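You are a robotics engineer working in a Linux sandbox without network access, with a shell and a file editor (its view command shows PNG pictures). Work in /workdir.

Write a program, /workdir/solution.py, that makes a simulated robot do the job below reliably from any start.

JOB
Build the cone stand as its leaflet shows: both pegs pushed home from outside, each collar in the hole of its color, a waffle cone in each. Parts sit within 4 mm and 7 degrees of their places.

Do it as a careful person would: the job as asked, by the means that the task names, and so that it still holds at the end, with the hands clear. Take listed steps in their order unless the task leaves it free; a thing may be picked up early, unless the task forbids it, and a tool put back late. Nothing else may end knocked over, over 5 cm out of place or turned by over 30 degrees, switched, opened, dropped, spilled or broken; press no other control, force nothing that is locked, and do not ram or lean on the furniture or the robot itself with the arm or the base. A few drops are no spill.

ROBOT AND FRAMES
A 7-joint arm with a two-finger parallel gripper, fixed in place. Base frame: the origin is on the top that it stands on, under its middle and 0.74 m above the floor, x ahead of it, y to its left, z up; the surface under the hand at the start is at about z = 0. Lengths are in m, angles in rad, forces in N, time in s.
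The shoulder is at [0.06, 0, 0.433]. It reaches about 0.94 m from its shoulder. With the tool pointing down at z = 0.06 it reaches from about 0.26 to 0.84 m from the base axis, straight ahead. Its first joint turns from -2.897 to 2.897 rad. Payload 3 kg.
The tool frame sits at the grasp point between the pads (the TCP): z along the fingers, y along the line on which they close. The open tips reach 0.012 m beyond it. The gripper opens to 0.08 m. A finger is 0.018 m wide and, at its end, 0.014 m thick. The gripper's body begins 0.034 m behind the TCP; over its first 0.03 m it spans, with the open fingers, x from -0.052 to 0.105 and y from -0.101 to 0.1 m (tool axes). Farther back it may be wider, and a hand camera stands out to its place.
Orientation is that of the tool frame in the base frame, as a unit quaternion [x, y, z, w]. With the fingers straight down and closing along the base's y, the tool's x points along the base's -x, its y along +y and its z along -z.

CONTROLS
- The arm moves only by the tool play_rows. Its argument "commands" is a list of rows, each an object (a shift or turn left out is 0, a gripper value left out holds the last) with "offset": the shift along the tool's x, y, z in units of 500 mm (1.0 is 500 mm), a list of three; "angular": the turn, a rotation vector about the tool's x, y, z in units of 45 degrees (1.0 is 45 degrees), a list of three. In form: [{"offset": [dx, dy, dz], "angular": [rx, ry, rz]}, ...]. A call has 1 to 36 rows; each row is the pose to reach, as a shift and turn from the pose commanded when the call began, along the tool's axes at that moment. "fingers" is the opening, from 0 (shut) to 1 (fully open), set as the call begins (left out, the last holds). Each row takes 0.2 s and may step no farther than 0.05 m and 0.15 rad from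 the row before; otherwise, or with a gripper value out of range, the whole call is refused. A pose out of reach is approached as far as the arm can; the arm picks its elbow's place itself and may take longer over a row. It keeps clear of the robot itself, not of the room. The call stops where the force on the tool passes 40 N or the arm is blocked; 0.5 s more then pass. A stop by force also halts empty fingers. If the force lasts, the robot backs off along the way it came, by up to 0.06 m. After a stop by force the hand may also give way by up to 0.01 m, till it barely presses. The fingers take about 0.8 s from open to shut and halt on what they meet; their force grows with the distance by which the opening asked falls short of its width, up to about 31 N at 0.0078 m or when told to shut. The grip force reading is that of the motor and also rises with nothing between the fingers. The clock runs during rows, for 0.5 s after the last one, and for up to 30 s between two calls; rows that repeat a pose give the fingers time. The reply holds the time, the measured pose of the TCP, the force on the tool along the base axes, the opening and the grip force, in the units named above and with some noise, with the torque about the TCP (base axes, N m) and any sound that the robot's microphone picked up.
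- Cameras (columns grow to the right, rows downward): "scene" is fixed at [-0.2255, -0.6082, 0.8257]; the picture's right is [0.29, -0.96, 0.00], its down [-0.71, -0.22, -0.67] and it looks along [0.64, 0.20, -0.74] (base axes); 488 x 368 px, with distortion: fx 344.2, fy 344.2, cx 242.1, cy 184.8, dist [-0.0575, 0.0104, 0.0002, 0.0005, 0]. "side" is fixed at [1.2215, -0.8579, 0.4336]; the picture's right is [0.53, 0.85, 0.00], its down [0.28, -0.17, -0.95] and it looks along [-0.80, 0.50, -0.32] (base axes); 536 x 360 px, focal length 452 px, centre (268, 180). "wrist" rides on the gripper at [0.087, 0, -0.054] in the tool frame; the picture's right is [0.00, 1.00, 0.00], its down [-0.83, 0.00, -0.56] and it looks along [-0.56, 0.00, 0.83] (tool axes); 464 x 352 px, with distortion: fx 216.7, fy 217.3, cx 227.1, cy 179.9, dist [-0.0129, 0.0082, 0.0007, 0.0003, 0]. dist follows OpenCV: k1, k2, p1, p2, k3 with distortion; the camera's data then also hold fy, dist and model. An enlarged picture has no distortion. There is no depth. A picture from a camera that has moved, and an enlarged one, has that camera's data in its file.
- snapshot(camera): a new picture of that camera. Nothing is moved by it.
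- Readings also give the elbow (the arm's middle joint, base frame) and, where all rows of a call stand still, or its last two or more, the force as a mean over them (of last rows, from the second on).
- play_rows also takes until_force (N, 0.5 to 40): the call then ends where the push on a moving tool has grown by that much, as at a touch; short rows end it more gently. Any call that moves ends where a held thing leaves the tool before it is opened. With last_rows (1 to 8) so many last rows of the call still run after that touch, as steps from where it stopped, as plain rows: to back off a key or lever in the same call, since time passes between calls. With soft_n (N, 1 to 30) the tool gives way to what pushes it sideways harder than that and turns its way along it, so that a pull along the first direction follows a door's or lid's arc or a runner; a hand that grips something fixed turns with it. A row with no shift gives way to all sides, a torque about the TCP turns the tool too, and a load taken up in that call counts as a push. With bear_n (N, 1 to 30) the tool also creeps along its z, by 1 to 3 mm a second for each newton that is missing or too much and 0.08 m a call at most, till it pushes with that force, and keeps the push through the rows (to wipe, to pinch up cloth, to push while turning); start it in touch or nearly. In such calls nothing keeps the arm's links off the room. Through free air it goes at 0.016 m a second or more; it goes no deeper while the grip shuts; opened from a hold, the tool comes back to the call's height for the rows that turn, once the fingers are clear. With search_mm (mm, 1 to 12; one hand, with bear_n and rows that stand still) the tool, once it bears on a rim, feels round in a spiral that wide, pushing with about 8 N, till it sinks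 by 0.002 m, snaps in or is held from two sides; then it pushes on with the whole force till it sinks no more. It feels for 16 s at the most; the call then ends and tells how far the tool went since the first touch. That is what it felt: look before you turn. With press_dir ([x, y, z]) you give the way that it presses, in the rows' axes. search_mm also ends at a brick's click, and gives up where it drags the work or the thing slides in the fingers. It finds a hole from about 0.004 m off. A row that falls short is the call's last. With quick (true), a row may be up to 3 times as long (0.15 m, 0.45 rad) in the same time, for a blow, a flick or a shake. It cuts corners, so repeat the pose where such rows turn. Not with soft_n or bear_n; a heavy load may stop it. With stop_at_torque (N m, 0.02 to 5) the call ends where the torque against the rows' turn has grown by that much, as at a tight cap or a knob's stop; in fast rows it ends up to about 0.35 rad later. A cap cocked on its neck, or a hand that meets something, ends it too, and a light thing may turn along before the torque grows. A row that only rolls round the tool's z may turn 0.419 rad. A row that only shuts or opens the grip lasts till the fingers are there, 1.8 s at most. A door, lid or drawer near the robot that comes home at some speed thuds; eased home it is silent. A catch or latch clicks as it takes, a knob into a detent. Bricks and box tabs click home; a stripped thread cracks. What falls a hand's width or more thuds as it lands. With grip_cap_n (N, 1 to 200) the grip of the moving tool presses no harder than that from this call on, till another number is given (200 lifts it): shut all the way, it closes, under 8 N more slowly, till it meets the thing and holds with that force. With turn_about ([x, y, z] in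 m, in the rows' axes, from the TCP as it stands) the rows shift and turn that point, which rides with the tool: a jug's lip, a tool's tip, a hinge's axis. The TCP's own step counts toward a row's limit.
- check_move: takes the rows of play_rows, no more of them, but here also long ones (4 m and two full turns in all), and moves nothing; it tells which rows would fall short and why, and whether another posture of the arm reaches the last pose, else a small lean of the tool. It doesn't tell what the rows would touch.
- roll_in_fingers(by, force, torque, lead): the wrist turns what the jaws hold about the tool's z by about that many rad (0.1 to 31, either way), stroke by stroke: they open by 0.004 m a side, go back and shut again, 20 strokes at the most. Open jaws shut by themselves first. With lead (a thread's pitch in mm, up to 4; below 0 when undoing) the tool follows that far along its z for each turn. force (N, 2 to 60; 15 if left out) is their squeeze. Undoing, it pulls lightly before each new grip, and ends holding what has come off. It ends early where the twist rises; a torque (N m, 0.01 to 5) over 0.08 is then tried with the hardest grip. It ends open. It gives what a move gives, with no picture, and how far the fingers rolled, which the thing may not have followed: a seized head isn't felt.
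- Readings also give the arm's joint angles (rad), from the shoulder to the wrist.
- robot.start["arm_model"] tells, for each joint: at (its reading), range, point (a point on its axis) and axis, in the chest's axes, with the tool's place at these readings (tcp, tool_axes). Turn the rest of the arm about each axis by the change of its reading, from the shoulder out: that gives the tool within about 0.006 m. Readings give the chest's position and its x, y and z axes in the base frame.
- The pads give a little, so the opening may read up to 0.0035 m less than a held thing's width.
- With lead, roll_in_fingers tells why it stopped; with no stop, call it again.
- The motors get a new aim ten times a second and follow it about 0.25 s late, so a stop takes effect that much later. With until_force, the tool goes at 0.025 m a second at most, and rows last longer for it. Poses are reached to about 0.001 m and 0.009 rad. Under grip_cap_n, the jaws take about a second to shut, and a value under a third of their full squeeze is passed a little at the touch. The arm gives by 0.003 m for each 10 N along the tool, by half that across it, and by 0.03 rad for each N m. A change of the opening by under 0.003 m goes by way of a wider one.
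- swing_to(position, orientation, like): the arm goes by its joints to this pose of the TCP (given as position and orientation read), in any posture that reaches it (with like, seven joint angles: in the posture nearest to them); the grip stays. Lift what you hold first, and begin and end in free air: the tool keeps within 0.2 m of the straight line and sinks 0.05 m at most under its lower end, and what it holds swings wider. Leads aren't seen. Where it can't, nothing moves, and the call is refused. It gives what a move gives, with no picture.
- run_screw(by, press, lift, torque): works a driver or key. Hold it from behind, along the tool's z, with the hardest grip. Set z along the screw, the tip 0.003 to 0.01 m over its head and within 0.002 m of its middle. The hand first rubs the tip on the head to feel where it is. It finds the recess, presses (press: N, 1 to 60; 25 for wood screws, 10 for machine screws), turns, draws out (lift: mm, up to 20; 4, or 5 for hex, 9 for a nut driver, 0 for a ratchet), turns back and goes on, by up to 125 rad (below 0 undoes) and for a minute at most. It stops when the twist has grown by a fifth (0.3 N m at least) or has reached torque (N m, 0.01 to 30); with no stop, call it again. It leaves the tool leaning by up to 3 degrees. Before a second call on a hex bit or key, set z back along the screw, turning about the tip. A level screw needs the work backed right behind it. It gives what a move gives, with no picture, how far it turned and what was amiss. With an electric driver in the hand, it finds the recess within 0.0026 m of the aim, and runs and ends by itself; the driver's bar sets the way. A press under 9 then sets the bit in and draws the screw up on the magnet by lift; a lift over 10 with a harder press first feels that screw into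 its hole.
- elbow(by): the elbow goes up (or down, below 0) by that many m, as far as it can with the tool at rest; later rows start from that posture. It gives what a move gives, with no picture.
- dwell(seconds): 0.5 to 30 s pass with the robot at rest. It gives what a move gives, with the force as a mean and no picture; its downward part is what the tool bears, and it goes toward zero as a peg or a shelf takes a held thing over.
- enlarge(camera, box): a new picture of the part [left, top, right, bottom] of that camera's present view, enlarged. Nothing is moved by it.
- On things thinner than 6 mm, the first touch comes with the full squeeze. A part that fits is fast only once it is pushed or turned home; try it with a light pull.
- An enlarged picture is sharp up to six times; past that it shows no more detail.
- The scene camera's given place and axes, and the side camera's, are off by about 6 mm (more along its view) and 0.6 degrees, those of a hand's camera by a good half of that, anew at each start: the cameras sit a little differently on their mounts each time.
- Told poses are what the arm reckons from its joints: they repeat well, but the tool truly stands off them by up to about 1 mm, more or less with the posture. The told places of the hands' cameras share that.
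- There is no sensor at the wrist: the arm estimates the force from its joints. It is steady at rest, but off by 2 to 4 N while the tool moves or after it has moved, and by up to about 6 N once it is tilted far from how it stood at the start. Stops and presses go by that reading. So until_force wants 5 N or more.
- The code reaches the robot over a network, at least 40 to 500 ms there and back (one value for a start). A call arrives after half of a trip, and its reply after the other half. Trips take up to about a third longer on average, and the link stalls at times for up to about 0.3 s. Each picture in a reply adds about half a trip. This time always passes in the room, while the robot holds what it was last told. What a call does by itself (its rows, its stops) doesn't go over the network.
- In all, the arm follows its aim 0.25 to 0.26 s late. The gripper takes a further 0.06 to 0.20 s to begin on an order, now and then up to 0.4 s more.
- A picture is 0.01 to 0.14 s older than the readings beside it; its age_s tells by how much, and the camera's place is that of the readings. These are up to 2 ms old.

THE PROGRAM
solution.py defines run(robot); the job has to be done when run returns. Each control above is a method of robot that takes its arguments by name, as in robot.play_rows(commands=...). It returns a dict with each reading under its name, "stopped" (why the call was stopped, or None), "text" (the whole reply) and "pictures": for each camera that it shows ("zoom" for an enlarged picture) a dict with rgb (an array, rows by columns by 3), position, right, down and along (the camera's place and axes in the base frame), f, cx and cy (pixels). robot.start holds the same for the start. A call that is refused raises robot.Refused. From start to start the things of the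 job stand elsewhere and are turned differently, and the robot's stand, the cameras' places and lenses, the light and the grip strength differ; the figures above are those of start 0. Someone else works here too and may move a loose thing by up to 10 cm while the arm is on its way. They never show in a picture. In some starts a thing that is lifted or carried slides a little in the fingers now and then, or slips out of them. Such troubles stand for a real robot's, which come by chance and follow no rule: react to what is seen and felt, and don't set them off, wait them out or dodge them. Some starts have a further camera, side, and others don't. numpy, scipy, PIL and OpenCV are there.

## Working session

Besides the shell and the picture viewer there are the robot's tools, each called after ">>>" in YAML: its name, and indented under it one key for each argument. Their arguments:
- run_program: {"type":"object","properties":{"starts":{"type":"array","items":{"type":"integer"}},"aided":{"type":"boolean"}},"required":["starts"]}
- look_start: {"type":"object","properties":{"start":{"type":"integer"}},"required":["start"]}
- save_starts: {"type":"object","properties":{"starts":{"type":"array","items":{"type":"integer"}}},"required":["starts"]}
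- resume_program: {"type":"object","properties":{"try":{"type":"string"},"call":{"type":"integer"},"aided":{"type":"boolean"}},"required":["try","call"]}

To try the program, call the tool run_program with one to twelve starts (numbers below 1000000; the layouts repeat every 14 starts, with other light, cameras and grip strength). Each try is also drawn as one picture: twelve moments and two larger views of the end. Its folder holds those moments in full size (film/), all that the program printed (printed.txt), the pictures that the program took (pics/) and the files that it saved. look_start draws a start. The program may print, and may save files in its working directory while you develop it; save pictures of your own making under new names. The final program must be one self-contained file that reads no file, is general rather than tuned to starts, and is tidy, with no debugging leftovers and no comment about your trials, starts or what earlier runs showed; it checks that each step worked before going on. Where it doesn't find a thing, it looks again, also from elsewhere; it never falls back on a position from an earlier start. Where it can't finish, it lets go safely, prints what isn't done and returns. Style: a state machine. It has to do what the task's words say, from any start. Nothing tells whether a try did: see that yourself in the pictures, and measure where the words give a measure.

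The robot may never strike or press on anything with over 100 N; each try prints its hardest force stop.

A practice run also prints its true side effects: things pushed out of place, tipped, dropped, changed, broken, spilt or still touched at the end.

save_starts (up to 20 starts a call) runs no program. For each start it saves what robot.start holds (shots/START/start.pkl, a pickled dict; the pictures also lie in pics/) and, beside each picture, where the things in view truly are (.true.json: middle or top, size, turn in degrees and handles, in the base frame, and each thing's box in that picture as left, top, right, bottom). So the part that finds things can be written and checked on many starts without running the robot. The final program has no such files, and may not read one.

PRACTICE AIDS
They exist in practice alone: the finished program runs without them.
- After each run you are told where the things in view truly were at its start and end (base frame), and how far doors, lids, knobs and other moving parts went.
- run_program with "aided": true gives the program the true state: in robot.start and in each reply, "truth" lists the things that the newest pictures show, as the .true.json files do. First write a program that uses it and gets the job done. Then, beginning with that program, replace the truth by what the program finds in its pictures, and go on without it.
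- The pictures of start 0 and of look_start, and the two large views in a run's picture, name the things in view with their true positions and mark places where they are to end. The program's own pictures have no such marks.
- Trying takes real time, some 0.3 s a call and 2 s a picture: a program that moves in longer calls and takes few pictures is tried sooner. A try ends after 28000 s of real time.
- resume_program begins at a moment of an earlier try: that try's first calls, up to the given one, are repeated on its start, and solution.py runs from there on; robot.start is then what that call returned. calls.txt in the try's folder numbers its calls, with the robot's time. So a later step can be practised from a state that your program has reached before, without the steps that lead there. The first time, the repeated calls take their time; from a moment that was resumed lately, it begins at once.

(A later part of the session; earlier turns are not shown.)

```bash
cd /workdir && cat src/e_plan.py src/f_world.py
```

```text
# ---------------------------------------------------------------- planning

SPARE = 14 * MM       # how much wider than a pinch the fingers open
TALLEST = 0.29        # of anything on the table, the leaflet included
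LOOSE_TALLEST = 0.145
LEAFLET_LEAN = 20 * DEG
PALM_POINTS = cloud(palm(), 12 * MM)
PALM_POINTS = PALM_POINTS[(PALM_POINTS[:, 2] > -0.09) | (np.abs(PALM_POINTS[:, 1]) > 0.1)]

Grasps = namedtuple('Grasps', 'poses widths costs')
Move = namedtuple('Move', 'grasp width goal')


@lru_cache(None)
def grasps_of(shape):
    """Tool poses in the shape's frame at which both pads meet it and the rest of the hand clears it."""
    found = []
    for at, axis, width, cost in shape.pinches:
        at, width = np.array(at) * MM, width * MM
        angle, flip, depth = grid(np.arange(72) * 5 * DEG, (0, np.pi), np.array([0, 2, 4, 6, 8.5, 12, 17]) * MM).T
        tools = pose(at, np.array([(0, 0, 90), (0, 0, 0), (90, 0, 0)])[axis] * DEG) @ spin(1, angle) @ spin(2, flip)
        tools = tools @ pose(np.outer(-depth, UP))
        near = shape.skin[norm(shape.skin[:, :3] - at) < width / 2 + 18 * MM, :3]
        near = near[np.abs(np.abs((near - at)[:, axis]) - width / 2) < 1.5 * MM]
        x, y, z = np.moveaxis(carry(inverse(tools), near), -1, 0)
        touched = (np.abs(x) < 9 * MM) & (z > -8 * MM) & (z < 12 * MM)
        contact = np.minimum((touched & (y > 0)).sum(1), (touched & (y < 0)).sum(1))
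        tools, contact = tools[contact > 0.15 * contact.max()], contact[contact > 0.15 * contact.max()]
        hand = Shape(fingers(width + 8 * MM, width + SPARE, 1) + palm(4))
        free = ~hand.tint_at(carry(inverse(tools), shape.points)).any(1)
        found.append((tools[free], np.full(free.sum(), width), cost + 2 * (1 - contact[free] / contact.max())))
    return Grasps(*map(np.concatenate, zip(*found)))


class Relief:
    """A height map of the things on the table, with a sloping wall for the leaflet behind the trays."""

    CELL = 2 * MM

    def __init__(self, things, back):
        self.maps = {}
        if back is None:
            self.corner, self.heights = np.zeros(2), np.full((1, 1), TALLEST, np.float32)
            return
        self.corner = back[:2, 3] - 0.7
        self.heights = np.zeros((700, 700), np.float32)
        x, y = np.meshgrid(*[np.arange(700) * self.CELL - 0.7] * 2, indexing='ij')
        along, behind = (x * back[0, k] + y * back[1, k] for k in (0, 1))
        self.heights[:] = np.clip(behind / np.tan(LEAFLET_LEAN), 0, TALLEST) * (np.abs(along) < 0.33)
        for thing in things:
            points = carry(thing.pose, thing.shape.skin[:, :3])
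            np.maximum.at(self.heights, self.cells(points), points[:, 2].astype(np.float32))

    def cells(self, points):
        return tuple(np.clip(((points[..., k] - self.corner[k]) / self.CELL).astype(int), 0, len(self.heights) - 1)
                     for k in (0, 1))

    def under(self, points, margin=0):
        """The greatest height within a margin round each point."""
        if margin not in self.maps:
            cells = round(margin / self.CELL)
            square = cv2.dilate(self.heights, np.ones((3, 3), np.uint8), iterations=(cells + 1) // 2)
            self.maps[margin] = cv2.dilate(square, cv2.getStructuringElement(cv2.MORPH_CROSS, (3, 3)), iterations=cells // 2)
        return self.maps[margin][self.cells(points)]

    def gap(self, points, margin=0):
        """How high each set of points stands over what is within a margin round it."""
        return (points[..., 2] - self.under(points, margin)).min(-1)

    def gaps(self, frames, points, margin=0):
        return np.concatenate([self.gap(carry(part, points), margin)
                               for part in np.array_split(frames, 1 + len(frames) // 200)])


class Planner:
    """Chooses grasps, paths and places to look from.

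    load is what the hand holds (posed in the tool frame) or None, and paths keep above the ceiling.
    """

    def __init__(self, chain, relief, load, ceiling):
        self.chain, self.relief, self.load, self.ceiling = chain, relief, load, ceiling

    def postures(self, tools):
        joints, costs = self.chain.solve(tools)
        room = self.relief.gap(self.chain.bulk(self.chain.frames(joints)), 14 * MM)
        return joints, np.where(room > 10 * MM, costs, np.inf)

    def hand_costs(self, grasps, frames, slack):
        """For each grasp and each pose of the thing, how ill the hand stands; slack (0 to 1) gives up margins."""
        upward = frames[:, 2, :3] @ grasps.poses[:, :3, :3]
        tilt = np.arccos(np.clip(-upward[..., 2], -1, 1))
        costs = (tilt / (35 * DEG)) ** 2 + tilt / (25 * DEG) + 30 * upward[..., 1] ** 2
        costs[(tilt > (58 + 10 * slack) * DEG) | (np.abs(upward[..., 1]) > 0.14 + 0.1 * slack)] = np.inf
        for width in np.unique(grasps.widths):
            tests = ((cloud(fingers(width, width + SPARE, -1.5 * slack), 5 * MM), 0, (1.5 - 2 * slack) * MM, np.inf),
                     (PALM_POINTS[::9], 6 * MM, (5 - 3 * slack) * MM, np.inf),
                     (PALM_POINTS, 6 * MM, (5 - 3 * slack) * MM, np.inf),
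                     (PALM_POINTS[::3], 14 * MM, 12 * MM, 0.7))
            for points, margin, least, penalty in tests:
                grasp, frame = np.nonzero(np.isfinite(costs) & (grasps.widths == width)[:, None])
                tight = self.relief.gaps(frames[frame] @ grasps.poses[grasp], points, margin) < least
                costs[grasp[tight], frame[tight]] += penalty
        return costs

    def add_postures(self, costs, grasps, frames):
        grasp, frame = np.nonzero(np.isfinite(costs))
        if len(grasp):
            costs[grasp, frame] += self.postures(frames[frame] @ grasps.poses[grasp])[1]
        return costs

    def transfers(self, shape, sources, goals):
        """For each grasp the best source to take the thing from, and the whole cost of bringing it to each goal."""
        grasps = grasps_of(shape)
        picks = self.hand_costs(grasps, sources, 0) + grasps.costs[:, None]
        drops = np.full((len(picks), len(goals)), np.inf)
        usable = np.isfinite(picks.min(1))
        drops[usable] = self.hand_costs(Grasps(*(field[usable] for field in grasps)), goals, 0)
        picks[np.isinf(drops.min(1))] = np.inf
        picks = self.add_postures(picks, grasps, sources)
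        return picks.argmin(1), self.add_postures(drops + picks.min(1)[:, None], grasps, goals)

    @staticmethod
    def best_move(shape, twins, costs, goals):
        """The grasp, in the frame of the thing as it lies, and the goal for that frame."""
        if not costs.size or np.isinf(costs.min()):
            return None
        grasp, goal = np.unravel_index(costs.argmin(), costs.shape)
        twin, grasps = shape.twins[twins[grasp]], grasps_of(shape)
        return Move(twin @ grasps.poses[grasp], grasps.widths[grasp], goals[goal] @ inverse(twin))

    def direct(self, thing, goal):
        goals = goal @ thing.shape.twins
        return self.best_move(thing.shape, *self.transfers(thing.shape, thing.pose @ thing.shape.twins, goals), goals)

    def detour(self, thing, goal, spots):
        """A move to one of the spots, from which a new grasp can take the thing on to the goal."""
        shape = thing.shape
        frames = (spots[:, None] @ shape.twins).reshape(-1, 4, 4)
        onward = self.transfers(shape, goal @ shape.twins, frames)[1].reshape(-1, len(spots), len(shape.twins)).min((0, 2))
        onward = np.repeat(onward, len(shape.twins))
        frames, onward = raised(frames[np.isfinite(onward)], 3 * MM), onward[np.isfinite(onward)]
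        if not len(frames):
            return None
        twins, costs = self.transfers(shape, thing.pose @ shape.twins, frames)
        return self.best_move(shape, twins, costs + onward, frames)

    def put(self, move, goals):
        """The best of the goals for a thing that is already held, if any will do."""
        grasps = Grasps(move.grasp[None], np.array([move.width]), np.zeros(1))
        costs = self.add_postures(self.hand_costs(grasps, goals, 1), grasps, goals)[0]
        return goals[costs.argmin()] if np.isfinite(costs).any() else None

    def spots(self, shape, places, near):
        """Poses in which the shape can lie at some of the places, on level ground, in the open and near a point."""
        places = np.c_[places, self.relief.under(places)]
        merits = norm(places - near) + 3 * self.relief.under(places, 0.11)
        places = pose(places[np.argsort(merits)])
        points, spots = some(shape.points, 200), [np.empty((0, 4, 4))]
        for rest in shape.rests:
            period = shape.headings(rest)
            for turn in spin(2, np.arange(0, period - 1e-6, 30 * DEG)) @ rest:
                ground = carry(places @ turn, points)
                level = self.relief.under(ground, 14 * MM).max(1) - self.relief.under(ground).min(1) < 2 * MM
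                while level.any():
                    spots.append(places[level.argmax()][None] @ turn)
                    level &= norm((places - places[level.argmax()])[:, :2, 3]) > 0.11
        return np.concatenate(spots)

    def outlook(self, target, distance, seat, joints, yaws, slant):
        """A tool pose from which the camera sees the target, clear of the fingers, from about this far and slant."""
        sight = seat @ spin(0, 11 * DEG)
        yaw, lean, extra = grid(yaws, slant + span(0.6, 0.15), np.arange(5) * 0.05).T
        cameras = pose(target) @ spin(2, yaw) @ spin(1, -lean) @ DOWN @ spin(2, np.pi / 2)
        tools = cameras @ pose(np.outer(-distance - extra, UP)) @ inverse(sight)
        postures, costs = self.postures(tools)
        costs += 8 * (lean - slant) ** 2 + 20 * extra + 0.03 * norm(postures - joints) ** 2
        costs[self.headroom(tools, self.chain.frames(postures)) < 0] = np.inf
        if np.isinf(costs.min()):
            raise Trouble('there is no place to look from')
        return tools[costs.argmin()]

    def headroom(self, tools, frames):
        """How much lower the arm, with its load, could safely pass through each pose."""
        held = carry(self.load.pose, self.load.shape.points) if self.load else np.empty((0, 3))
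        hand = carry(tools, np.vstack([PALM_POINTS[::2], cloud(fingers(0, FULL_OPENING), 12 * MM), held]))
        links = self.chain.bulk(frames) + (tools - frames[7])[:, None, :3, 3]
        gaps = [self.relief.gap(points, 20 * MM) for points in (hand, links)] + [hand[..., 2].min(1) - self.ceiling]
        return np.min(gaps, 0) - 20 * MM

    def route(self, tool, joints, goal, posture):
        """A straight and level way to above the goal, turning as the joints allow, and the lowest clear pose there."""
        steps = max(apart(tool, goal)[0] / (35 * MM), np.abs(posture - joints).sum() / 0.1 / 1.5)
        while True:
            shares = np.r_[0, eased(steps)][:, None]
            frames = self.chain.frames(joints + shares * (posture - joints))
            fixes = (rotvec(inverse(frames[7, 0]) @ tool), rotvec(inverse(frames[7, -1]) @ goal))
            tools = frames[7] @ pose(turn=fixes[0] + shares * (fixes[1] - fixes[0]))
            tools[:, :3, 3] = tool[:3, 3] + shares * (goal - tool)[:3, 3]
            if apart(tools[1:], tools[:-1])[1].max() <= 0.1:
                break
            steps = 1.2 * steps + 1
        lifts = np.maximum(-self.headroom(tools, frames), 0)
        tools[:, 2, 3] = (tools[:, 2, 3] + lifts).max()
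        return tools, raised(goal, lifts[-1])


# ---------------------------------------------------------------- the stand, and what is known of the table

class Slot:
    """A part's place in the stand.

    at and entry (the way from there to where it starts to go in) are in mm in the foot's frame.  The part
    rests on its supports, is pressed so far past its place, and may be let go so far short of it.
    """

    def __init__(self, name, shape, at, entry, supports=(), turn=0, press=1.5, short=2.5):
        self.name, self.shape, self.supports = name, shape, supports
        self.place, self.entry = pose(np.array(at) * MM, (0, 0, turn)), np.array(entry) * MM
        self.press, self.short = press * MM, short * MM


def leaflet():
    """The slots in the order of the leaflet."""
    ends = {-1: 'left', 1: 'right'}
    dishes = [Slot(f'{end} dish', DISH, (s * RECESS_X, 0, 16), (0, 0, 15)) for s, end in ends.items()]
    uprights = {s: Slot(f'{end} upright', UPRIGHT, (s * SLOT_X, 0, 6), (0, 0, 25)) for s, end in ends.items()}
    rack = Slot('rack', RACK, (0, 0, 106), (0, 0, 37), list(uprights.values()))
    pegs = [Slot(f'{end} peg', PEG, (s * (SLOT_X + 2), 0, 114.4), (s * 26, 0, 0), [uprights[s]], turn=np.pi * (s > 0))
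            for s, end in ends.items()]
    collars = [Slot(f'{COLOUR_NAMES[tint]} collar', COLLARS[tint], (x, 0, 106.5), (0, 0, 15), [rack], press=1)
               for tint, x in RINGS.items()]
    cones = [Slot(f'cone in the {collar.name}', CONE, (x, 0, 43), (0, 0, 90), [collar], press=-3, short=14)
             for collar, x in zip(collars, RINGS.values())]
    return dishes + list(uprights.values()) + [rack] + pegs + collars + cones


SLOTS = leaflet()
STEADY = np.array([1.5 * MM, 1.5 * MM, 0.3 * MM, 0.002, 0.002, 0.01])
SEATED = np.array([3 * MM, 3 * MM, 2 * MM, 0.03, 0.03, 0.05])


class Item:
    """A thing on the table: its pose (None while unknown), where it last was, and poses that proved wrong."""

    def __init__(self, shape):
        self.shape, self.pose, self.last, self.refuted = shape, None, None, []

    def lose(self):
        self.pose, self.last = None, self.pose
        self.refuted.append(self.last)


class World:
    """The poses of the trays, the foot and the parts, kept up to date from views."""

    def __init__(self):
        self.trays, self.foot = [Item(PART_TRAY), Item(CONE_TRAY)], Item(FOOT)
        self.parts = [Item(slot.shape) for slot in SLOTS]
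        self.items = self.trays + [self.foot] + self.parts
        self.back = None  # on the line behind the trays, with y toward the leaflet

    def known(self, *left_out):
        return [item for item in self.items if item.pose is not None and item not in left_out]

    def missing(self):
        return [item for item in self.items if item.pose is None]

    def base(self):
        """The foot's frame, with its y toward the leaflet."""
        return aligned(Thing(FOOT, self.foot.last if self.foot.pose is None else self.foot.pose), self.back)

    def occupant(self, slot):
        """The part that is at, or on its way into, the slot."""
        for part in self.known():
            if part.shape is slot.shape:
                shift, turn = deviation(part, self.base() @ slot.place)
                if shift < 28 * MM and turn < 30 * DEG:
                    return part
        return None

    def goal(self, slot):
        """The slot's place, shifted along with its supports."""
        place, shifts = self.base() @ slot.place, []
        for support in slot.supports:
            part, frame = self.occupant(support), self.base() @ support.place
            if part:
                joint = np.clip(carry(inverse(frame), place[None, :3, 3]), part.shape.low, part.shape.high)
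                shifts.append(carry(aligned(part, frame), joint)[0] - carry(frame, joint)[0])
        return pose(np.mean(shifts, 0) * (1, 1, 0)) @ place if shifts else place

    def filled(self, slot):
        part = self.occupant(slot)
        return part is not None and np.less(deviation(part, self.goal(slot)), (3.2 * MM, 5.5 * DEG)).all()

    def built_on(self, slot):
        return any(slot in later.supports and self.occupant(later) for later in SLOTS)

    def built_in(self):
        return [part for part in map(self.occupant, SLOTS) if part]

    def settle(self, item, frame):
        """Takes down a new pose; what is built on the foot goes along with it."""
        old = item.last if item.pose is None else item.pose
        if old is not None and len(item.shape.twins) > 1 and not item.shape.round:
            frame = aligned(Thing(item.shape, frame), old)
        if item is self.foot and self.back is not None:
            for part in self.built_in():
                part.pose = frame @ inverse(old) @ part.pose
        item.pose = frame

    def chart(self):
        """Draws the line behind the trays; the lips of both are on that side."""
        first, second = self.trays
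        if first.pose[:3, 1] @ second.pose[:3, 1] < 0:
            second.pose = second.pose @ spin(2, np.pi)
        ends = [carry(tray.pose, tray.shape.high[None] * (0, 1, 0))[0] for tray in self.trays]
        along = unit((ends[1] - ends[0]) * (1, 1, 0))
        along *= np.sign(along @ first.pose[:3, 0])
        self.back = from_axes(np.mean(ends, 0), along, np.cross(UP, along), UP) @ pose((0, 5 * MM, 0))

    def places(self):
        """Points over the table, on and between the trays, well away from its front edge."""
        return carry(self.back, grid(span(0.3, 0.03), span(0.09, 0.03) - 0.2, [0]))[:, :2]

    def floor(self, item):
        """A function that gives places, in the plane, the heights at which the item may lie there."""
        table = self.foot.pose[2, 3] if self.foot.pose is not None else 0.0
        relief = Relief(self.known(item), self.back) if item in self.parts else None

        def heights(places):
            places = np.c_[places, np.full(len(places), table)]
            if relief is None:
                return places
            for tray in self.trays:
                if tray.pose is not None:
                    inside = (np.abs(carry(inverse(tray.pose), places)[:, :2]) < tray.shape.high[:2]).all(1)
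                    places[inside, 2] = table + TRAY_TOP + item.shape.lift
            tops = np.c_[places[:, :2], relief.under(places)]
            ahead = carry(inverse(self.back), places)[:, 1] < 0
            return np.vstack([places, tops[ahead & (np.abs(tops - places)[:, 2] > 3 * MM)]])

        return heights

    def single_out(self, views, item):
        """Has the views reckon with everything else being in the item's way."""
        for view in views:
            view.blockers = self.known(item)

    def confirm(self, views, item, leeway, reach=10 * MM):
        """Fits the item again near its pose.  True if it is there, False if not, None if it is out of sight."""
        self.single_out(views, item)
        match = fit(views, item, leeway)
        if match.seen < 0.12:
            return None
        if match.support < 0.7:
            shifted = locate(views[0], item, reach, 12 * DEG)
            start = Thing(item.shape, max(match, shifted, key=merit).pose)
            others = [fit(views, start, leeway)]
            if item in self.parts:
                others.append(fit(views, start, FREE, reaches=(6, 4, 2.5, 1.5, 1, 1)))
            for other in others:
                match = other if merit(other) > merit(match) + 0.08 else match
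        if match.support < 0.35 or match.colour < 0.2:
            return False
        self.settle(item, match.pose)
        return True

    def find(self, view, items, thorough):
        """Seeks missing items in a view.  If thorough, they may lie in any way, and in poses that proved wrong."""
        found = []
        for shape, count in Counter(item.shape for item in items).items():
            item = next(item for item in items if item.shape is shape)
            self.single_out([view], item)
            floor = self.floor(item)
            for k, rest in enumerate(shape.rests if item.last is not None or thorough else shape.rests[:1]):
                found += [(merit(match) * (0.8 if k else 1), shape, match.pose)
                          for match in discover(view, shape, rest, floor, count + 3)]
            for slot in SLOTS if item.last is not None else ():
                if slot.shape is shape and not self.occupant(slot):
                    match = fit([view], Thing(shape, self.goal(slot)), FREE, reaches=(6, 4, 2.5, 1.5, 1, 1))
                    found.append((merit(match), shape, match.pose))
        for _, shape, frame in sorted(found, key=lambda entry: -entry[0]):
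            item = next((item for item in items if item.shape is shape and item.pose is None), None)
            if item and self.credible(view, item, frame, thorough):
                self.settle(item, frame)

    def credible(self, view, item, frame, thorough):
        """Whether the item may well be in this pose, given the view and all that is known."""
        thing = Thing(item.shape, frame)
        if not thorough and any(np.less(deviation(thing, wrong), (4 * MM, 6 * DEG)).all() for wrong in item.refuted[:-1]):
            return False
        for other in self.known(item):
            if (item in self.parts) == (other in self.parts):
                local = carry(inverse(other.pose) @ frame, item.shape.points)
                inside = ((local > other.shape.low + 2 * MM) & (local < other.shape.high - 2 * MM)).all(1)
                if inside.mean() > 0.4:
                    return False
        self.single_out([view], item)
        match = judge([view], thing)
        return merit(match) > (0.33 if item in self.trays else 0.4)
```

```bash
cd /workdir && cat src/g_builder.py dev/hook.py dev/mk.sh
```

```text
# ---------------------------------------------------------------- the state machine

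HOVER = 60 * MM
IN_HAND = np.array([2 * MM, 1 * MM, 2 * MM, 0.02, 0.05, 0.02])
FOOT_LEEWAY = np.array([30 * MM, 30 * MM, 1 * MM, 0.002, 0.002, 0.5])
TRIES_PER_SLOT, MOST_TROUBLES = 10, 40


def box_round(point, radius, height):
    return point + grid((-radius, radius), (-radius, radius), (0, height))


def outline(thing, margin):
    """The corners of a box round the thing."""
    corners = thing.shape.corners
    return carry(thing.pose, corners + margin * np.sign(corners - thing.shape.middle))


class Builder:
    """Each state is a method that does one step and returns the next state.

    survey, calibrate and search find everything.  Then, slot by slot: choose, plan, inspect, pick, carry,
    align, insert, release, check.  A part that has to be turned over goes through these twice, and is set
    down on the table in between.  review looks at the whole stand, and any Trouble leads to recover.
    """

    def __init__(self, robot):
        self.arm, self.world = Arm(robot), World()
        self.mount, self.white, self.calibrations = np.eye(4), None, 0
        self.slot = self.part = self.move = None
        self.holding = self.interim = False
        self.visited, self.tries = set(), Counter()

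    def build(self):
        state = self.survey
        while state:
            try:
                state = state()
            except (Trouble, self.arm.robot.Refused) as trouble:
                print(f'{state.__name__}: {trouble}')
                state = None if state == self.finish else self.recover
        undone = [slot.name for slot in SLOTS if self.world.back is None or not self.world.filled(slot)]
        print('Not done: ' + ', '.join(undone) if undone else 'The cone stand is built.')

    def exhausted(self, what, limit):
        self.tries[what] += 1
        return self.tries[what] > limit

    # ---- moving and looking

    def planner(self, *left_out):
        world, load = self.world, None
        if self.holding:
            left_out, load = (self.part,), Thing(self.part.shape, inverse(self.move.grasp))
        ceiling = 0 if self.holding and not world.missing() else LOOSE_TALLEST
        return Planner(self.arm.chain, Relief(world.known(*left_out), world.back), load, ceiling)

    def travel(self, tool, opening=None, stay_clear=False):
        """Goes up, across and down to a pose; with stay_clear only as far down as is safe all round."""
        arm = self.arm
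        posture = arm.chain.solve(tool[None])[0][0]
        route, clear = self.planner().route(arm.tool, arm.joints, tool, posture)
        options = {} if opening is None else {'fingers': min(opening / FULL_OPENING, 1.0)}
        if norm((tool - arm.tool)[:2, 3]) > 4 * MM or apart(arm.tool, tool)[1] > 3 * DEG or options:
            if route[0, 2, 3] > arm.tool[2, 3] + 1 * MM:
                arm.glide(route[0], 25 * MM)
            arm.sweep(route[1:], **options)
            if np.greater(apart(arm.tool, route[-1]), (10 * MM, 4 * DEG)).any():
                self.swing_over(route[-1], posture)
        if arm.tool[2, 3] > clear[2, 3] + 1 * MM:
            arm.glide(clear, 25 * MM)
        if not stay_clear:
            self.ease_to(tool)

    def swing_over(self, tool, posture):
        """Changes the arm's posture, high above everything."""
        height = TALLEST + (0.2 if self.holding else 0.1)
        self.arm.glide(raised(self.arm.tool, max(height - self.arm.tool[2, 3], 0)), 25 * MM)
        self.arm.swing(raised(tool, max(height - tool[2, 3], 0)), posture)

    def ease_to(self, tool):
        """Lines up over a pose and goes down to it, ready to stop at a touch."""
        arm = self.arm
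        if np.less(apart(arm.tool, tool), (0.3 * MM, 0.2 * DEG)).all():
            return
        height = arm.tool[2, 3] - tool[2, 3]
        if height > 10 * MM and norm((tool - arm.tool)[:2, 3]) > 1.5 * MM:
            arm.glide(raised(tool, height))
        if arm.feel(tool, 7 if self.holding else 10) > 4 * MM:
            raise Trouble('something is in the way')

    def look(self, points):
        arm = self.arm
        picture = arm.photograph(points)
        if self.holding:
            self.part.pose = arm.tool @ inverse(self.move.grasp)
        view = View(picture, self.mount, self.white, Thing(Shape(fingers(arm.width, arm.width + 2 * MM, 1)), arm.tool))
        self.white = view.white
        return view

    def look_from(self, point, radius, distance, yaw, slant):
        """Looks at a patch of the table; yaw is the way to face, from the line behind the trays if that is known."""
        yaws = yaw + span(0.6, 0.3) + (0 if self.world.back is None else heading(self.world.back))
        tool = self.planner().outlook(point, distance, self.arm.seat, self.arm.joints, yaws, slant)
        self.travel(tool, None if self.holding else FULL_OPENING, stay_clear=True)
        return self.look(box_round(point * (1, 1, 0), radius, 0.12))

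    def lose(self, item):
        item.lose()
        self.visited.clear()
        return self.search

    def target(self):
        """Where the held part is to go, and the way from there to where it starts to go in."""
        if self.interim:
            return self.move.goal, 20 * MM * UP
        goal = aligned(Thing(self.slot.shape, self.world.goal(self.slot)), self.move.goal)
        return goal, self.world.base()[:3, :3] @ self.slot.entry

    # ---- finding everything

    def survey(self):
        self.arm.glide(raised(self.arm.tool, max(TALLEST + 0.07 - self.arm.tool[2, 3], 0.01)), 25 * MM)
        return self.search

    def lookouts(self):
        """Patches of the table (point, radius) and the items to seek in each, the likeliest first."""
        world, missing = self.world, self.world.missing()
        scene = self.arm.robot.start['pictures']['scene']
        centre = np.array(scene['position']) - np.array(scene['along']) * scene['position'][2] / scene['along'][2]
        if world.foot.pose is None and world.back is None:
            ring = carry(spin(2, np.array([1, -1, 2, -2, 3, -3]) * 35 * DEG), centre[None])[:, 0]
            return [(point, 0.4, [world.foot]) for point in (centre, *ring)]
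        frame = world.foot.pose if world.back is None else world.back @ pose((0, -0.18, 0))
        sweep = carry(frame, np.outer((-0.31, 0.31, 0), (1, 0, 0)))
        if world.back is None:
            return [(point, 0.24, world.trays) for point in sweep]
        patches = [(middle(Thing(item.shape, item.last)), 0.1 + item.shape.radius, missing)
                   for item in missing if item.last is not None]
        for tray, shapes in zip(world.trays, ((DISH, UPRIGHT, RACK, PEG), (CONE, *COLLARS.values()))):
            unseen = [item for item in missing if item.last is None and item.shape in shapes]
            patches += [(middle(tray), 0.15, unseen)] if unseen and tray.pose is not None else []
        return patches + [(point, 0.24, missing) for point in sweep]

    def search(self):
        """Looks at one more patch for what is missing: at each patch from ahead first, then from the sides."""
        world = self.world
        if world.foot.pose is not None and self.calibrations < (1 if world.back is None else 2):
            return self.calibrate
        if world.back is None and all(tray.pose is not None for tray in world.trays):
            world.chart()
            return self.search
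        if not world.missing():
            return self.carry if self.holding else self.choose
        for yaw in (0, 90, -90):
            for point, radius, items in self.lookouts():
                key = (yaw, radius, *np.round(point[:2] / 0.05))
                if key not in self.visited:
                    self.visited.add(key)
                    view = self.look_from(point, radius, min(0.1 + 1.7 * radius, 0.5), yaw * DEG, 0.15)
                    for tray in world.trays if world.back is not None else ():
                        if tray.pose is not None and norm(middle(tray) - point) < 0.2:
                            world.confirm([view], tray, LYING)
                    world.find(view, [item for item in items if item.pose is None], yaw != 0)
                    return self.search
        print('Something cannot be found.')
        return self.give_up

    def calibrate(self):
        """Fits the foot and the camera's seat on the hand to views from all round: from high up, later from closer."""
        foot, distance = self.world.foot, 0.4 if self.world.back is None else 0.27
        views = [self.look_from(middle(foot), 0.14, distance, yaw * DEG, 0.45) for yaw in (140, 50, -40, -130)]
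        self.world.single_out(views, foot)
        reaches = (12, 9, 6, 4, 2.5, 1.5, 1, 1) if not self.calibrations else (4, 2.5, 1.5, 1, 1)
        match = fit(views, foot, FOOT_LEEWAY, reaches=reaches, mount=True)
        if min(judge([view], Thing(FOOT, match.pose)).support for view in views) < 0.6:
            return self.give_up if self.exhausted('calibration', 3) else self.lose(foot)
        foot.pose, self.mount = match.pose, inverse(views[0].told) @ views[0].camera
        self.arm.reconcile()
        self.calibrations += 1
        return self.search

    # ---- one part after the other

    def choose(self):
        world = self.world
        self.slot = next((slot for slot in SLOTS if not world.filled(slot) and not world.built_on(slot)), None)
        return self.plan if self.slot else self.review

    def plan(self):
        """Picks a part for the slot, with a grasp that takes it there, or else to where it can be gripped anew."""
        world, slot = self.world, self.slot
        if self.exhausted(slot, TRIES_PER_SLOT):
            return self.give_up
        goal, built_in = world.goal(slot), world.built_in()
        spare = [part for part in world.parts if part.shape is slot.shape and part not in built_in]
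        spare = [world.occupant(slot)] if world.occupant(slot) else sorted(spare, key=lambda part: deviation(part, goal))
        for self.interim in (False, True):
            for self.part in spare:
                planner = self.planner(self.part)
                if self.interim:
                    spots = planner.spots(slot.shape, world.places(), (middle(self.part) + goal[:3, 3]) / 2)
                    self.move = planner.detour(self.part, goal, spots)
                else:
                    self.move = planner.direct(self.part, goal)
                if self.move:
                    return self.inspect
        print(f'There is no way to grip the {slot.name}.')
        return self.give_up

    def inspect(self):
        """From above the part, makes sure that it and the things round it still are where they were."""
        world, part = self.world, self.part
        self.travel(raised(part.pose @ self.move.grasp, HOVER), self.move.width + SPARE, stay_clear=True)
        view = self.look(box_round(middle(part) * (1, 1, 0), 0.13, 0.1))
        built_in, moved = world.built_in(), False
        for item in world.known(*built_in):
            if norm((middle(item) - middle(part))[:2]) < 0.2:
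                before = item.pose
                if world.confirm([view], item, STEADY) is False:
                    return self.lose(item)
                moved |= np.greater(deviation(item, before), (5 * MM, 6 * DEG)).any()
        return self.plan if moved else self.pick

    def pick(self):
        arm, world, part, move = self.arm, self.world, self.part, self.move
        before = part.pose
        self.ease_to(raised(part.pose @ move.grasp, HOVER))
        if not world.confirm([self.look(outline(part, 10 * MM))], part, SEATED if part in world.built_in() else LYING):
            return self.lose(part)
        if np.greater(deviation(part, before), (5 * MM, 6 * DEG)).any():
            return self.plan
        grasp = aligned(part, before) @ move.grasp
        self.ease_to(grasp)
        arm.stay(6, fingers=0.0, grip_cap_n=part.shape.squeeze)
        if not max(move.width - 7 * MM, 0.4 * move.width) < arm.width < move.width + 5 * MM:
            raise Trouble(f'the fingers did not close on the part for the {self.slot.name}')
        self.holding = True
        if not self.interim and part is world.occupant(self.slot):
            arm.feel(pose(self.target()[1]) @ self.target()[0] @ move.grasp, 15)
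            return self.align
        arm.glide(raised(grasp, 22 * MM), 6 * MM)
        return self.carry

    def carry(self):
        goal, entry = self.target()
        self.travel(pose(entry) @ goal @ self.move.grasp, stay_clear=True)
        return self.align

    def find_in_hand(self, view):
        """Measures how the part lies in the fingers; True if it was seen."""
        tool, part = self.arm.tool, self.part
        self.world.single_out([view], part)
        match = fit([view], part, IN_HAND, tool)
        for reach, turn in ((8 * MM, 0.15), (24 * MM, 0.7)):
            if match.support < 0.7:
                slid = fit([view], narrow_down(view, part, (reach, 0, reach, 0, turn, 0), tool), IN_HAND, tool)
                match = slid if merit(slid) > merit(match) + 0.05 else match
        if match.support < 0.35:
            return False
        part.pose, self.move = match.pose, self.move._replace(grasp=inverse(match.pose) @ tool)
        return True

    def align(self):
        """Looks at the part in the hand and at its place, and brings it to where it starts to go in."""
        arm, world, part = self.arm, self.world, self.part
        for _ in range(5):
            goal = self.target()[0]
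            view = self.look(np.vstack([outline(Thing(part.shape, frame), 25 * MM)
                                        for frame in (goal, arm.tool @ inverse(self.move.grasp))]))
            if arm.width < 0.4 * self.move.width or not self.find_in_hand(view):
                raise Trouble('the part is not in the hand as it should be')
            if not self.interim:
                supports = [world.occupant(slot) for slot in self.slot.supports]
                for item in filter(None, supports) if supports else [world.foot]:
                    if world.confirm([view], item, SEATED if supports else STEADY) is False:
                        return self.lose(item)
            goal, entry = self.target()
            if self.planner().put(self.move, goal[None]) is None:
                return self.redirect
            start = pose(entry) @ goal @ self.move.grasp
            near = np.less(apart(arm.tool, start), (3 * MM, 2.5 * DEG)).all()
            self.travel(start)
            if near:
                break
        return self.insert

    def redirect(self):
        """The part cannot go where it was meant to as it is now held: turns it about, or else sets it down."""
        shape, planner = self.part.shape, self.planner()
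        if self.exhausted((self.slot, 'redirect'), 6):
            return self.finish
        goal = None if self.interim else planner.put(self.move, self.world.goal(self.slot) @ shape.twins)
        if goal is None:
            spots = planner.spots(shape, self.world.places(), self.arm.tool[:3, 3])
            self.interim, goal = True, planner.put(self.move, raised((spots[:, None] @ shape.twins).reshape(-1, 4, 4), 3 * MM))
        if goal is None:
            return self.finish
        self.move = self.move._replace(goal=goal)
        return self.carry

    def insert(self):
        arm, slot = self.arm, self.slot
        goal, entry = self.target()
        seat, way = goal @ self.move.grasp, unit(entry)
        if self.interim:
            arm.feel(seat, 6)
            return self.release

        def short():
            return (arm.tool - seat)[:3, 3] @ way

        arm.feel(pose(-slot.press * way) @ seat, 8 if slot.press > 0 else 6)
        if short() > slot.short and slot.press > 0 and arm.width > 0.4 * self.move.width:
            arm.stay(2, bear_n=10, search_mm=4, press_dir=(-way @ arm.tool[:3, :3]).tolist())
        if short() <= slot.short:
            return self.release
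        arm.feel(pose((norm(entry) - short()) * way) @ arm.tool, 15)
        raise Trouble(f'the {slot.name} did not go in')

    def release(self):
        arm = self.arm
        self.part.pose = self.target()[0]
        arm.stay(5, fingers=min((self.move.width + SPARE) / FULL_OPENING, 1.0))
        self.holding = False
        arm.glide(raised(arm.tool, HOVER), 10 * MM)
        return self.check

    def check(self):
        """Sees where the part has come to lie."""
        part = self.part
        if self.interim:
            part.pose = raised(part.pose, -3 * MM)
        view = self.look(outline(part, 25 * MM))
        if not self.world.confirm([view], part, LYING if self.interim else SEATED, 20 * MM):
            return self.lose(part)
        return self.choose

    # ---- the end, and troubles

    def review(self):
        """Measures every part of the stand from two sides."""
        world = self.world
        if self.exhausted('review', 3):
            return self.finish
        centre = raised(world.base(), 0.08)[:3, 3]
        views = [self.look_from(centre, 0.14, 0.33, yaw * DEG, 0.75) for yaw in (115, 65)]
        for item in [world.foot] + world.built_in():
            if world.confirm(views, item, STEADY if item is world.foot else SEATED) is False:
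                return self.lose(item)
        return self.finish if all(world.filled(slot) or world.built_on(slot) for slot in SLOTS) else self.choose

    def recover(self):
        """Gets clear, and finds out afresh where the part is."""
        arm, world, part = self.arm, self.world, self.part
        if self.exhausted('troubles', MOST_TROUBLES):
            return self.finish
        arm.stay(5)
        if self.holding and arm.width > 0.4 * self.move.width:
            return self.redirect if self.exhausted((self.slot, self.tries[self.slot]), 3) and self.set_aside() else self.carry
        if self.holding:
            part.pose, self.holding = arm.tool @ inverse(self.move.grasp), False
        elif part and arm.width < self.move.width + 6 * MM:
            arm.stay(5, fingers=min((self.move.width + SPARE) / FULL_OPENING, 1.0))
        arm.glide(raised(arm.tool, max(0.22 - arm.tool[2, 3], 0.02)))
        return self.lose(part) if part and part.pose is not None and part not in world.built_in() else self.search

    def set_aside(self):
        self.interim = True
        return True

    def give_up(self):
        return self.redirect if self.holding and self.set_aside() else self.finish

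    def finish(self):
        """Sets down anything still held, and takes the hand clear."""
        arm = self.arm
        if self.holding:
            arm.feel(raised(arm.tool, -arm.tool[2, 3]), 6)
            arm.stay(5, fingers=min((arm.width + SPARE) / FULL_OPENING, 1.0))
            self.holding, self.part.pose = False, None
        arm.glide(raised(arm.tool, max(TALLEST + 0.05 - arm.tool[2, 3], 0.01)))


def run(robot):
    Builder(robot).build()


# ======== development hook
import pickle, time, os, traceback
_LOG=open('dev.txt','w'); _REC=[]; _T0=time.process_time()
np.set_printoptions(suppress=True,linewidth=200,precision=1)
NAMES={FOOT:'foot',DISH:'dish',UPRIGHT:'upright',PEG:'peg',RACK:'rack',CONE:'cone',PART_TRAY:'ptray',CONE_TRAY:'ctray',**{COLLARS[t]:COLOUR_NAMES[t] for t in RINGS}}
SHAPES={v:k for k,v in NAMES.items()}
TNAMES={'slate foot':'foot','drip dish':'dish','upright':'upright','locking peg':'peg','cone rack':'rack','waffle cone':'cone','cone collar':'collar'}
def log(*a): print(*a,file=_LOG,flush=True)
class Spy:
    def __init__(s,robot): s.r=robot; s.n=0; s.start=robot.start; s.Refused=robot.Refused; s.truth=None; s.pics=0
    def __getattr__(s,name):
        def call(**kw):
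            r=getattr(s.r,name)(**kw); s.n+=1
            if name=='enlarge': s.truth=r.get('truth'); s.pics+=1; s.pic=r['pictures']['zoom']
            else:
                extra=[l for l in r['text'].split('\n') if l.split(':')[0] not in ('clock','position','orientation','contact_force','moment','gripper_width','finger_force','joint angles','elbow','chest position','chest axes',"joints allow a turn about the tool's z of") and not l.startswith('mean force')]
                o={k:v for k,v in kw.items() if k!='commands'}
                log('   #%d t%.0f'%(s.n,r['clock']),name if name!='play_rows' else len(kw['commands']),o or '',np.array(r['position'])*1e3,'F',np.array(r['contact_force']),'w%.1f'%(r['gripper_width']*1e3),('STOP '+str(r['stopped'])) if r['stopped'] else '',' | '.join(x[:170] for x in extra))
            return r
        return call
def _truth(B,thing):
    T=B.arm.robot.truth
    if not T or thing.pose is None: return ''
    n=NAMES[thing.shape]; n='collar' if thing.shape in COLLARS.values() else n
    C=[t for t in T if TNAMES.get(t['name'])==n]
    if not C: return ''
    m=middle(thing)-B.arm.drift; t=min(C,key=lambda t:norm(m-t['centre']))
    yaw=np.degrees(np.arctan2(thing.pose[1,0],thing.pose[0,0]))
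    return 'ERR %s yaw %.1f tilt %.1f/%s'%((m-t['centre'])*1e3,(yaw-t['yaw']+90)%180-90,np.degrees(np.arccos(np.clip(thing.pose[2,2],-1,1))),t['tilt'])
_last={}
_judge=judge
def judge(views,thing):
    m=_judge(views,thing); _last[thing.pose.tobytes()]=m; return m
def _m(item):
    m=_last.get(item.pose.tobytes()) if item.pose is not None else None
    return 'sup %.2f col %.2f seen %.2f'%m[1:] if m else ''
def _state(B):
    w=B.world
    return dict(items=[(i.pose,i.last,i.refuted) for i in w.items],back=w.back,mount=B.mount,white=B.white,cal=B.calibrations,seat=B.arm.seat,drift=B.arm.drift,
        slot=SLOTS.index(B.slot) if B.slot else None,part=w.items.index(B.part) if B.part else None,move=tuple(B.move) if B.move else None,holding=B.holding,interim=B.interim,tool=B.arm.tool,width=B.arm.width,joints=B.arm.joints)
def _restore(B,s):
    w=B.world
    for i,(p,l,r) in zip(w.items,s['items']): i.pose,i.last,i.refuted=p,l,list(r)
    w.back,B.mount,B.white,B.calibrations,B.arm.seat,B.arm.drift=s['back'],s['mount'],s['white'],s['cal'],s['seat'],s['drift']
    B.slot=None if s['slot'] is None else SLOTS[s['slot']]; B.part=None if s['part'] is None else w.items[s['part']]
    B.move=s['move'] and Move(*s['move']); B.holding,B.interim=s['holding'],s['interim']; B.arm.tool,B.arm.width,B.arm.joints=s['tool'],s['width'],s['joints']
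def _wrap(B):
    R=B.arm.robot
    def state(name):
        f=getattr(B,name)
        def g():
            _REC.append(('state',name,R.n,_state(B)))
            log('== %s #%d cpu%.0f %s%s'%(name,R.n,time.process_time()-_T0,B.slot.name if B.slot else '',' (interim)' if B.interim else ''))
            try: nxt=f()
            except Trouble as e: log('!! TROUBLE',e); raise
            if name=='plan' and B.move:
                a,b=B.part.pose@B.move.grasp,B.move.goal@B.move.grasp
                log('   plan',NAMES[B.part.shape],'interim' if B.interim else '','w%.0f'%(B.move.width*1e3),*['%s tilt %.0f cam %.0f'%(t[:3,3]*1e3,np.degrees(np.arccos(-t[2,2]*0.999999))*np.sign(t[2,0]),np.degrees(np.arctan2(t[1,0],t[0,0]))) for t in (a,b)])
            if name=='calibrate': log('   mount',B.mount[:3,3]*1e3,rotvec(B.mount)*1e3,'drift',B.arm.drift*1e3,'seat',B.arm.seat[:3,3]*1e3,_m(B.world.foot),_truth(B,B.world.foot))
            return nxt
        g.__name__=name; setattr(B,name,g)
    for n in 'survey search calibrate choose plan inspect pick carry align redirect insert release check review recover give_up finish'.split(): state(n)
    look=B.look
    def look2(points):
        v=look(points); v.n=R.pics; _REC.append(('view',R.pics,dict(R.pic),_state(B),R.truth)); log('   pic %d #%d f%.0f'%(R.pics,R.n,v.f)); return v
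    B.look=look2
    confirm=B.world.confirm
    def confirm2(views,item,*a):
        before=item.pose; r=confirm(views,item,*a); _REC.append(('fit',views[-1].n,NAMES[item.shape],before,item.pose,r))
        log('     %s %s %s d %s %.1f %s'%(NAMES[item.shape],r,_m(item),(middle(item)-middle(Thing(item.shape,before)))*1e3,deviation(item,before)[1]/DEG,_truth(B,item))); return r
    B.world.confirm=confirm2
    find=B.world.find
    def find2(view,items,*a):
        find(view,items,*a)
        for i in items:
            if i.pose is not None: _REC.append(('fit',view.n,NAMES[i.shape],i.pose,i.pose,True)); log('     found',NAMES[i.shape],middle(i)*1e3,_m(i),_truth(B,i))
        log('     missing',[NAMES[i.shape] for i in items if i.pose is None])
    B.world.find=find2
    fih=B.find_in_hand
    def fih2(view):
        before,g=B.part.pose,B.move.grasp; r=fih(view); d=inverse(B.move.grasp)@g; _REC.append(('fit',view.n,NAMES[B.part.shape],before,B.part.pose,r))
        log('     in hand %s %s d %s %s %s'%(r,_m(B.part),d[:3,3]*1e3,rotvec(d)/DEG,_truth(B,B.part))); return r
    B.find_in_hand=fih2
def run(robot):
    R=Spy(robot); resumed=None
    if 'arm_model' not in robot.start:
        rec=pickle.load(open('/workdir/runs/%s/rec.pkl'%RESUME[0],'rb')); R.start=rec[0]; R.n=RESUME[1]
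        resumed=[e for e in rec[1:] if e[0]=='state' and e[2]==RESUME[1] and (len(RESUME)<3 or e[1]==RESUME[2])][0]
    _REC.append({k:v for k,v in R.start.items()})
    B=Builder(R); _wrap(B)
    if resumed:
        _restore(B,resumed[3]); B.arm.reading=pose(-B.arm.drift)@B.arm.tool; B.survey=getattr(B,resumed[1])
    try: B.build()
    except Exception: log(traceback.format_exc()); raise
    finally:
        pickle.dump(_REC,open('rec.pkl','wb'))
        if B.world.back is not None:
            for s in SLOTS:
                p=B.world.occupant(s)
                if p: d=deviation(p,B.world.base()@s.place); log('END',s.name,'%.1f mm %.1f deg'%(d[0]*1e3,d[1]/DEG))
        print('cpu %.0f calls %d pics %d'%(time.process_time()-_T0,R.n,R.pics))
#!/bin/bash
# mk.sh [final | 'RESUME tuple']
cd /workdir
if [ "$1" = final ]; then cat src/*.py > solution.py; else (cat src/*.py dev/hook.py; echo "RESUME=${1:-None}") > solution.py; fi
python3 -m py_compile solution.py && wc -l solution.py
```

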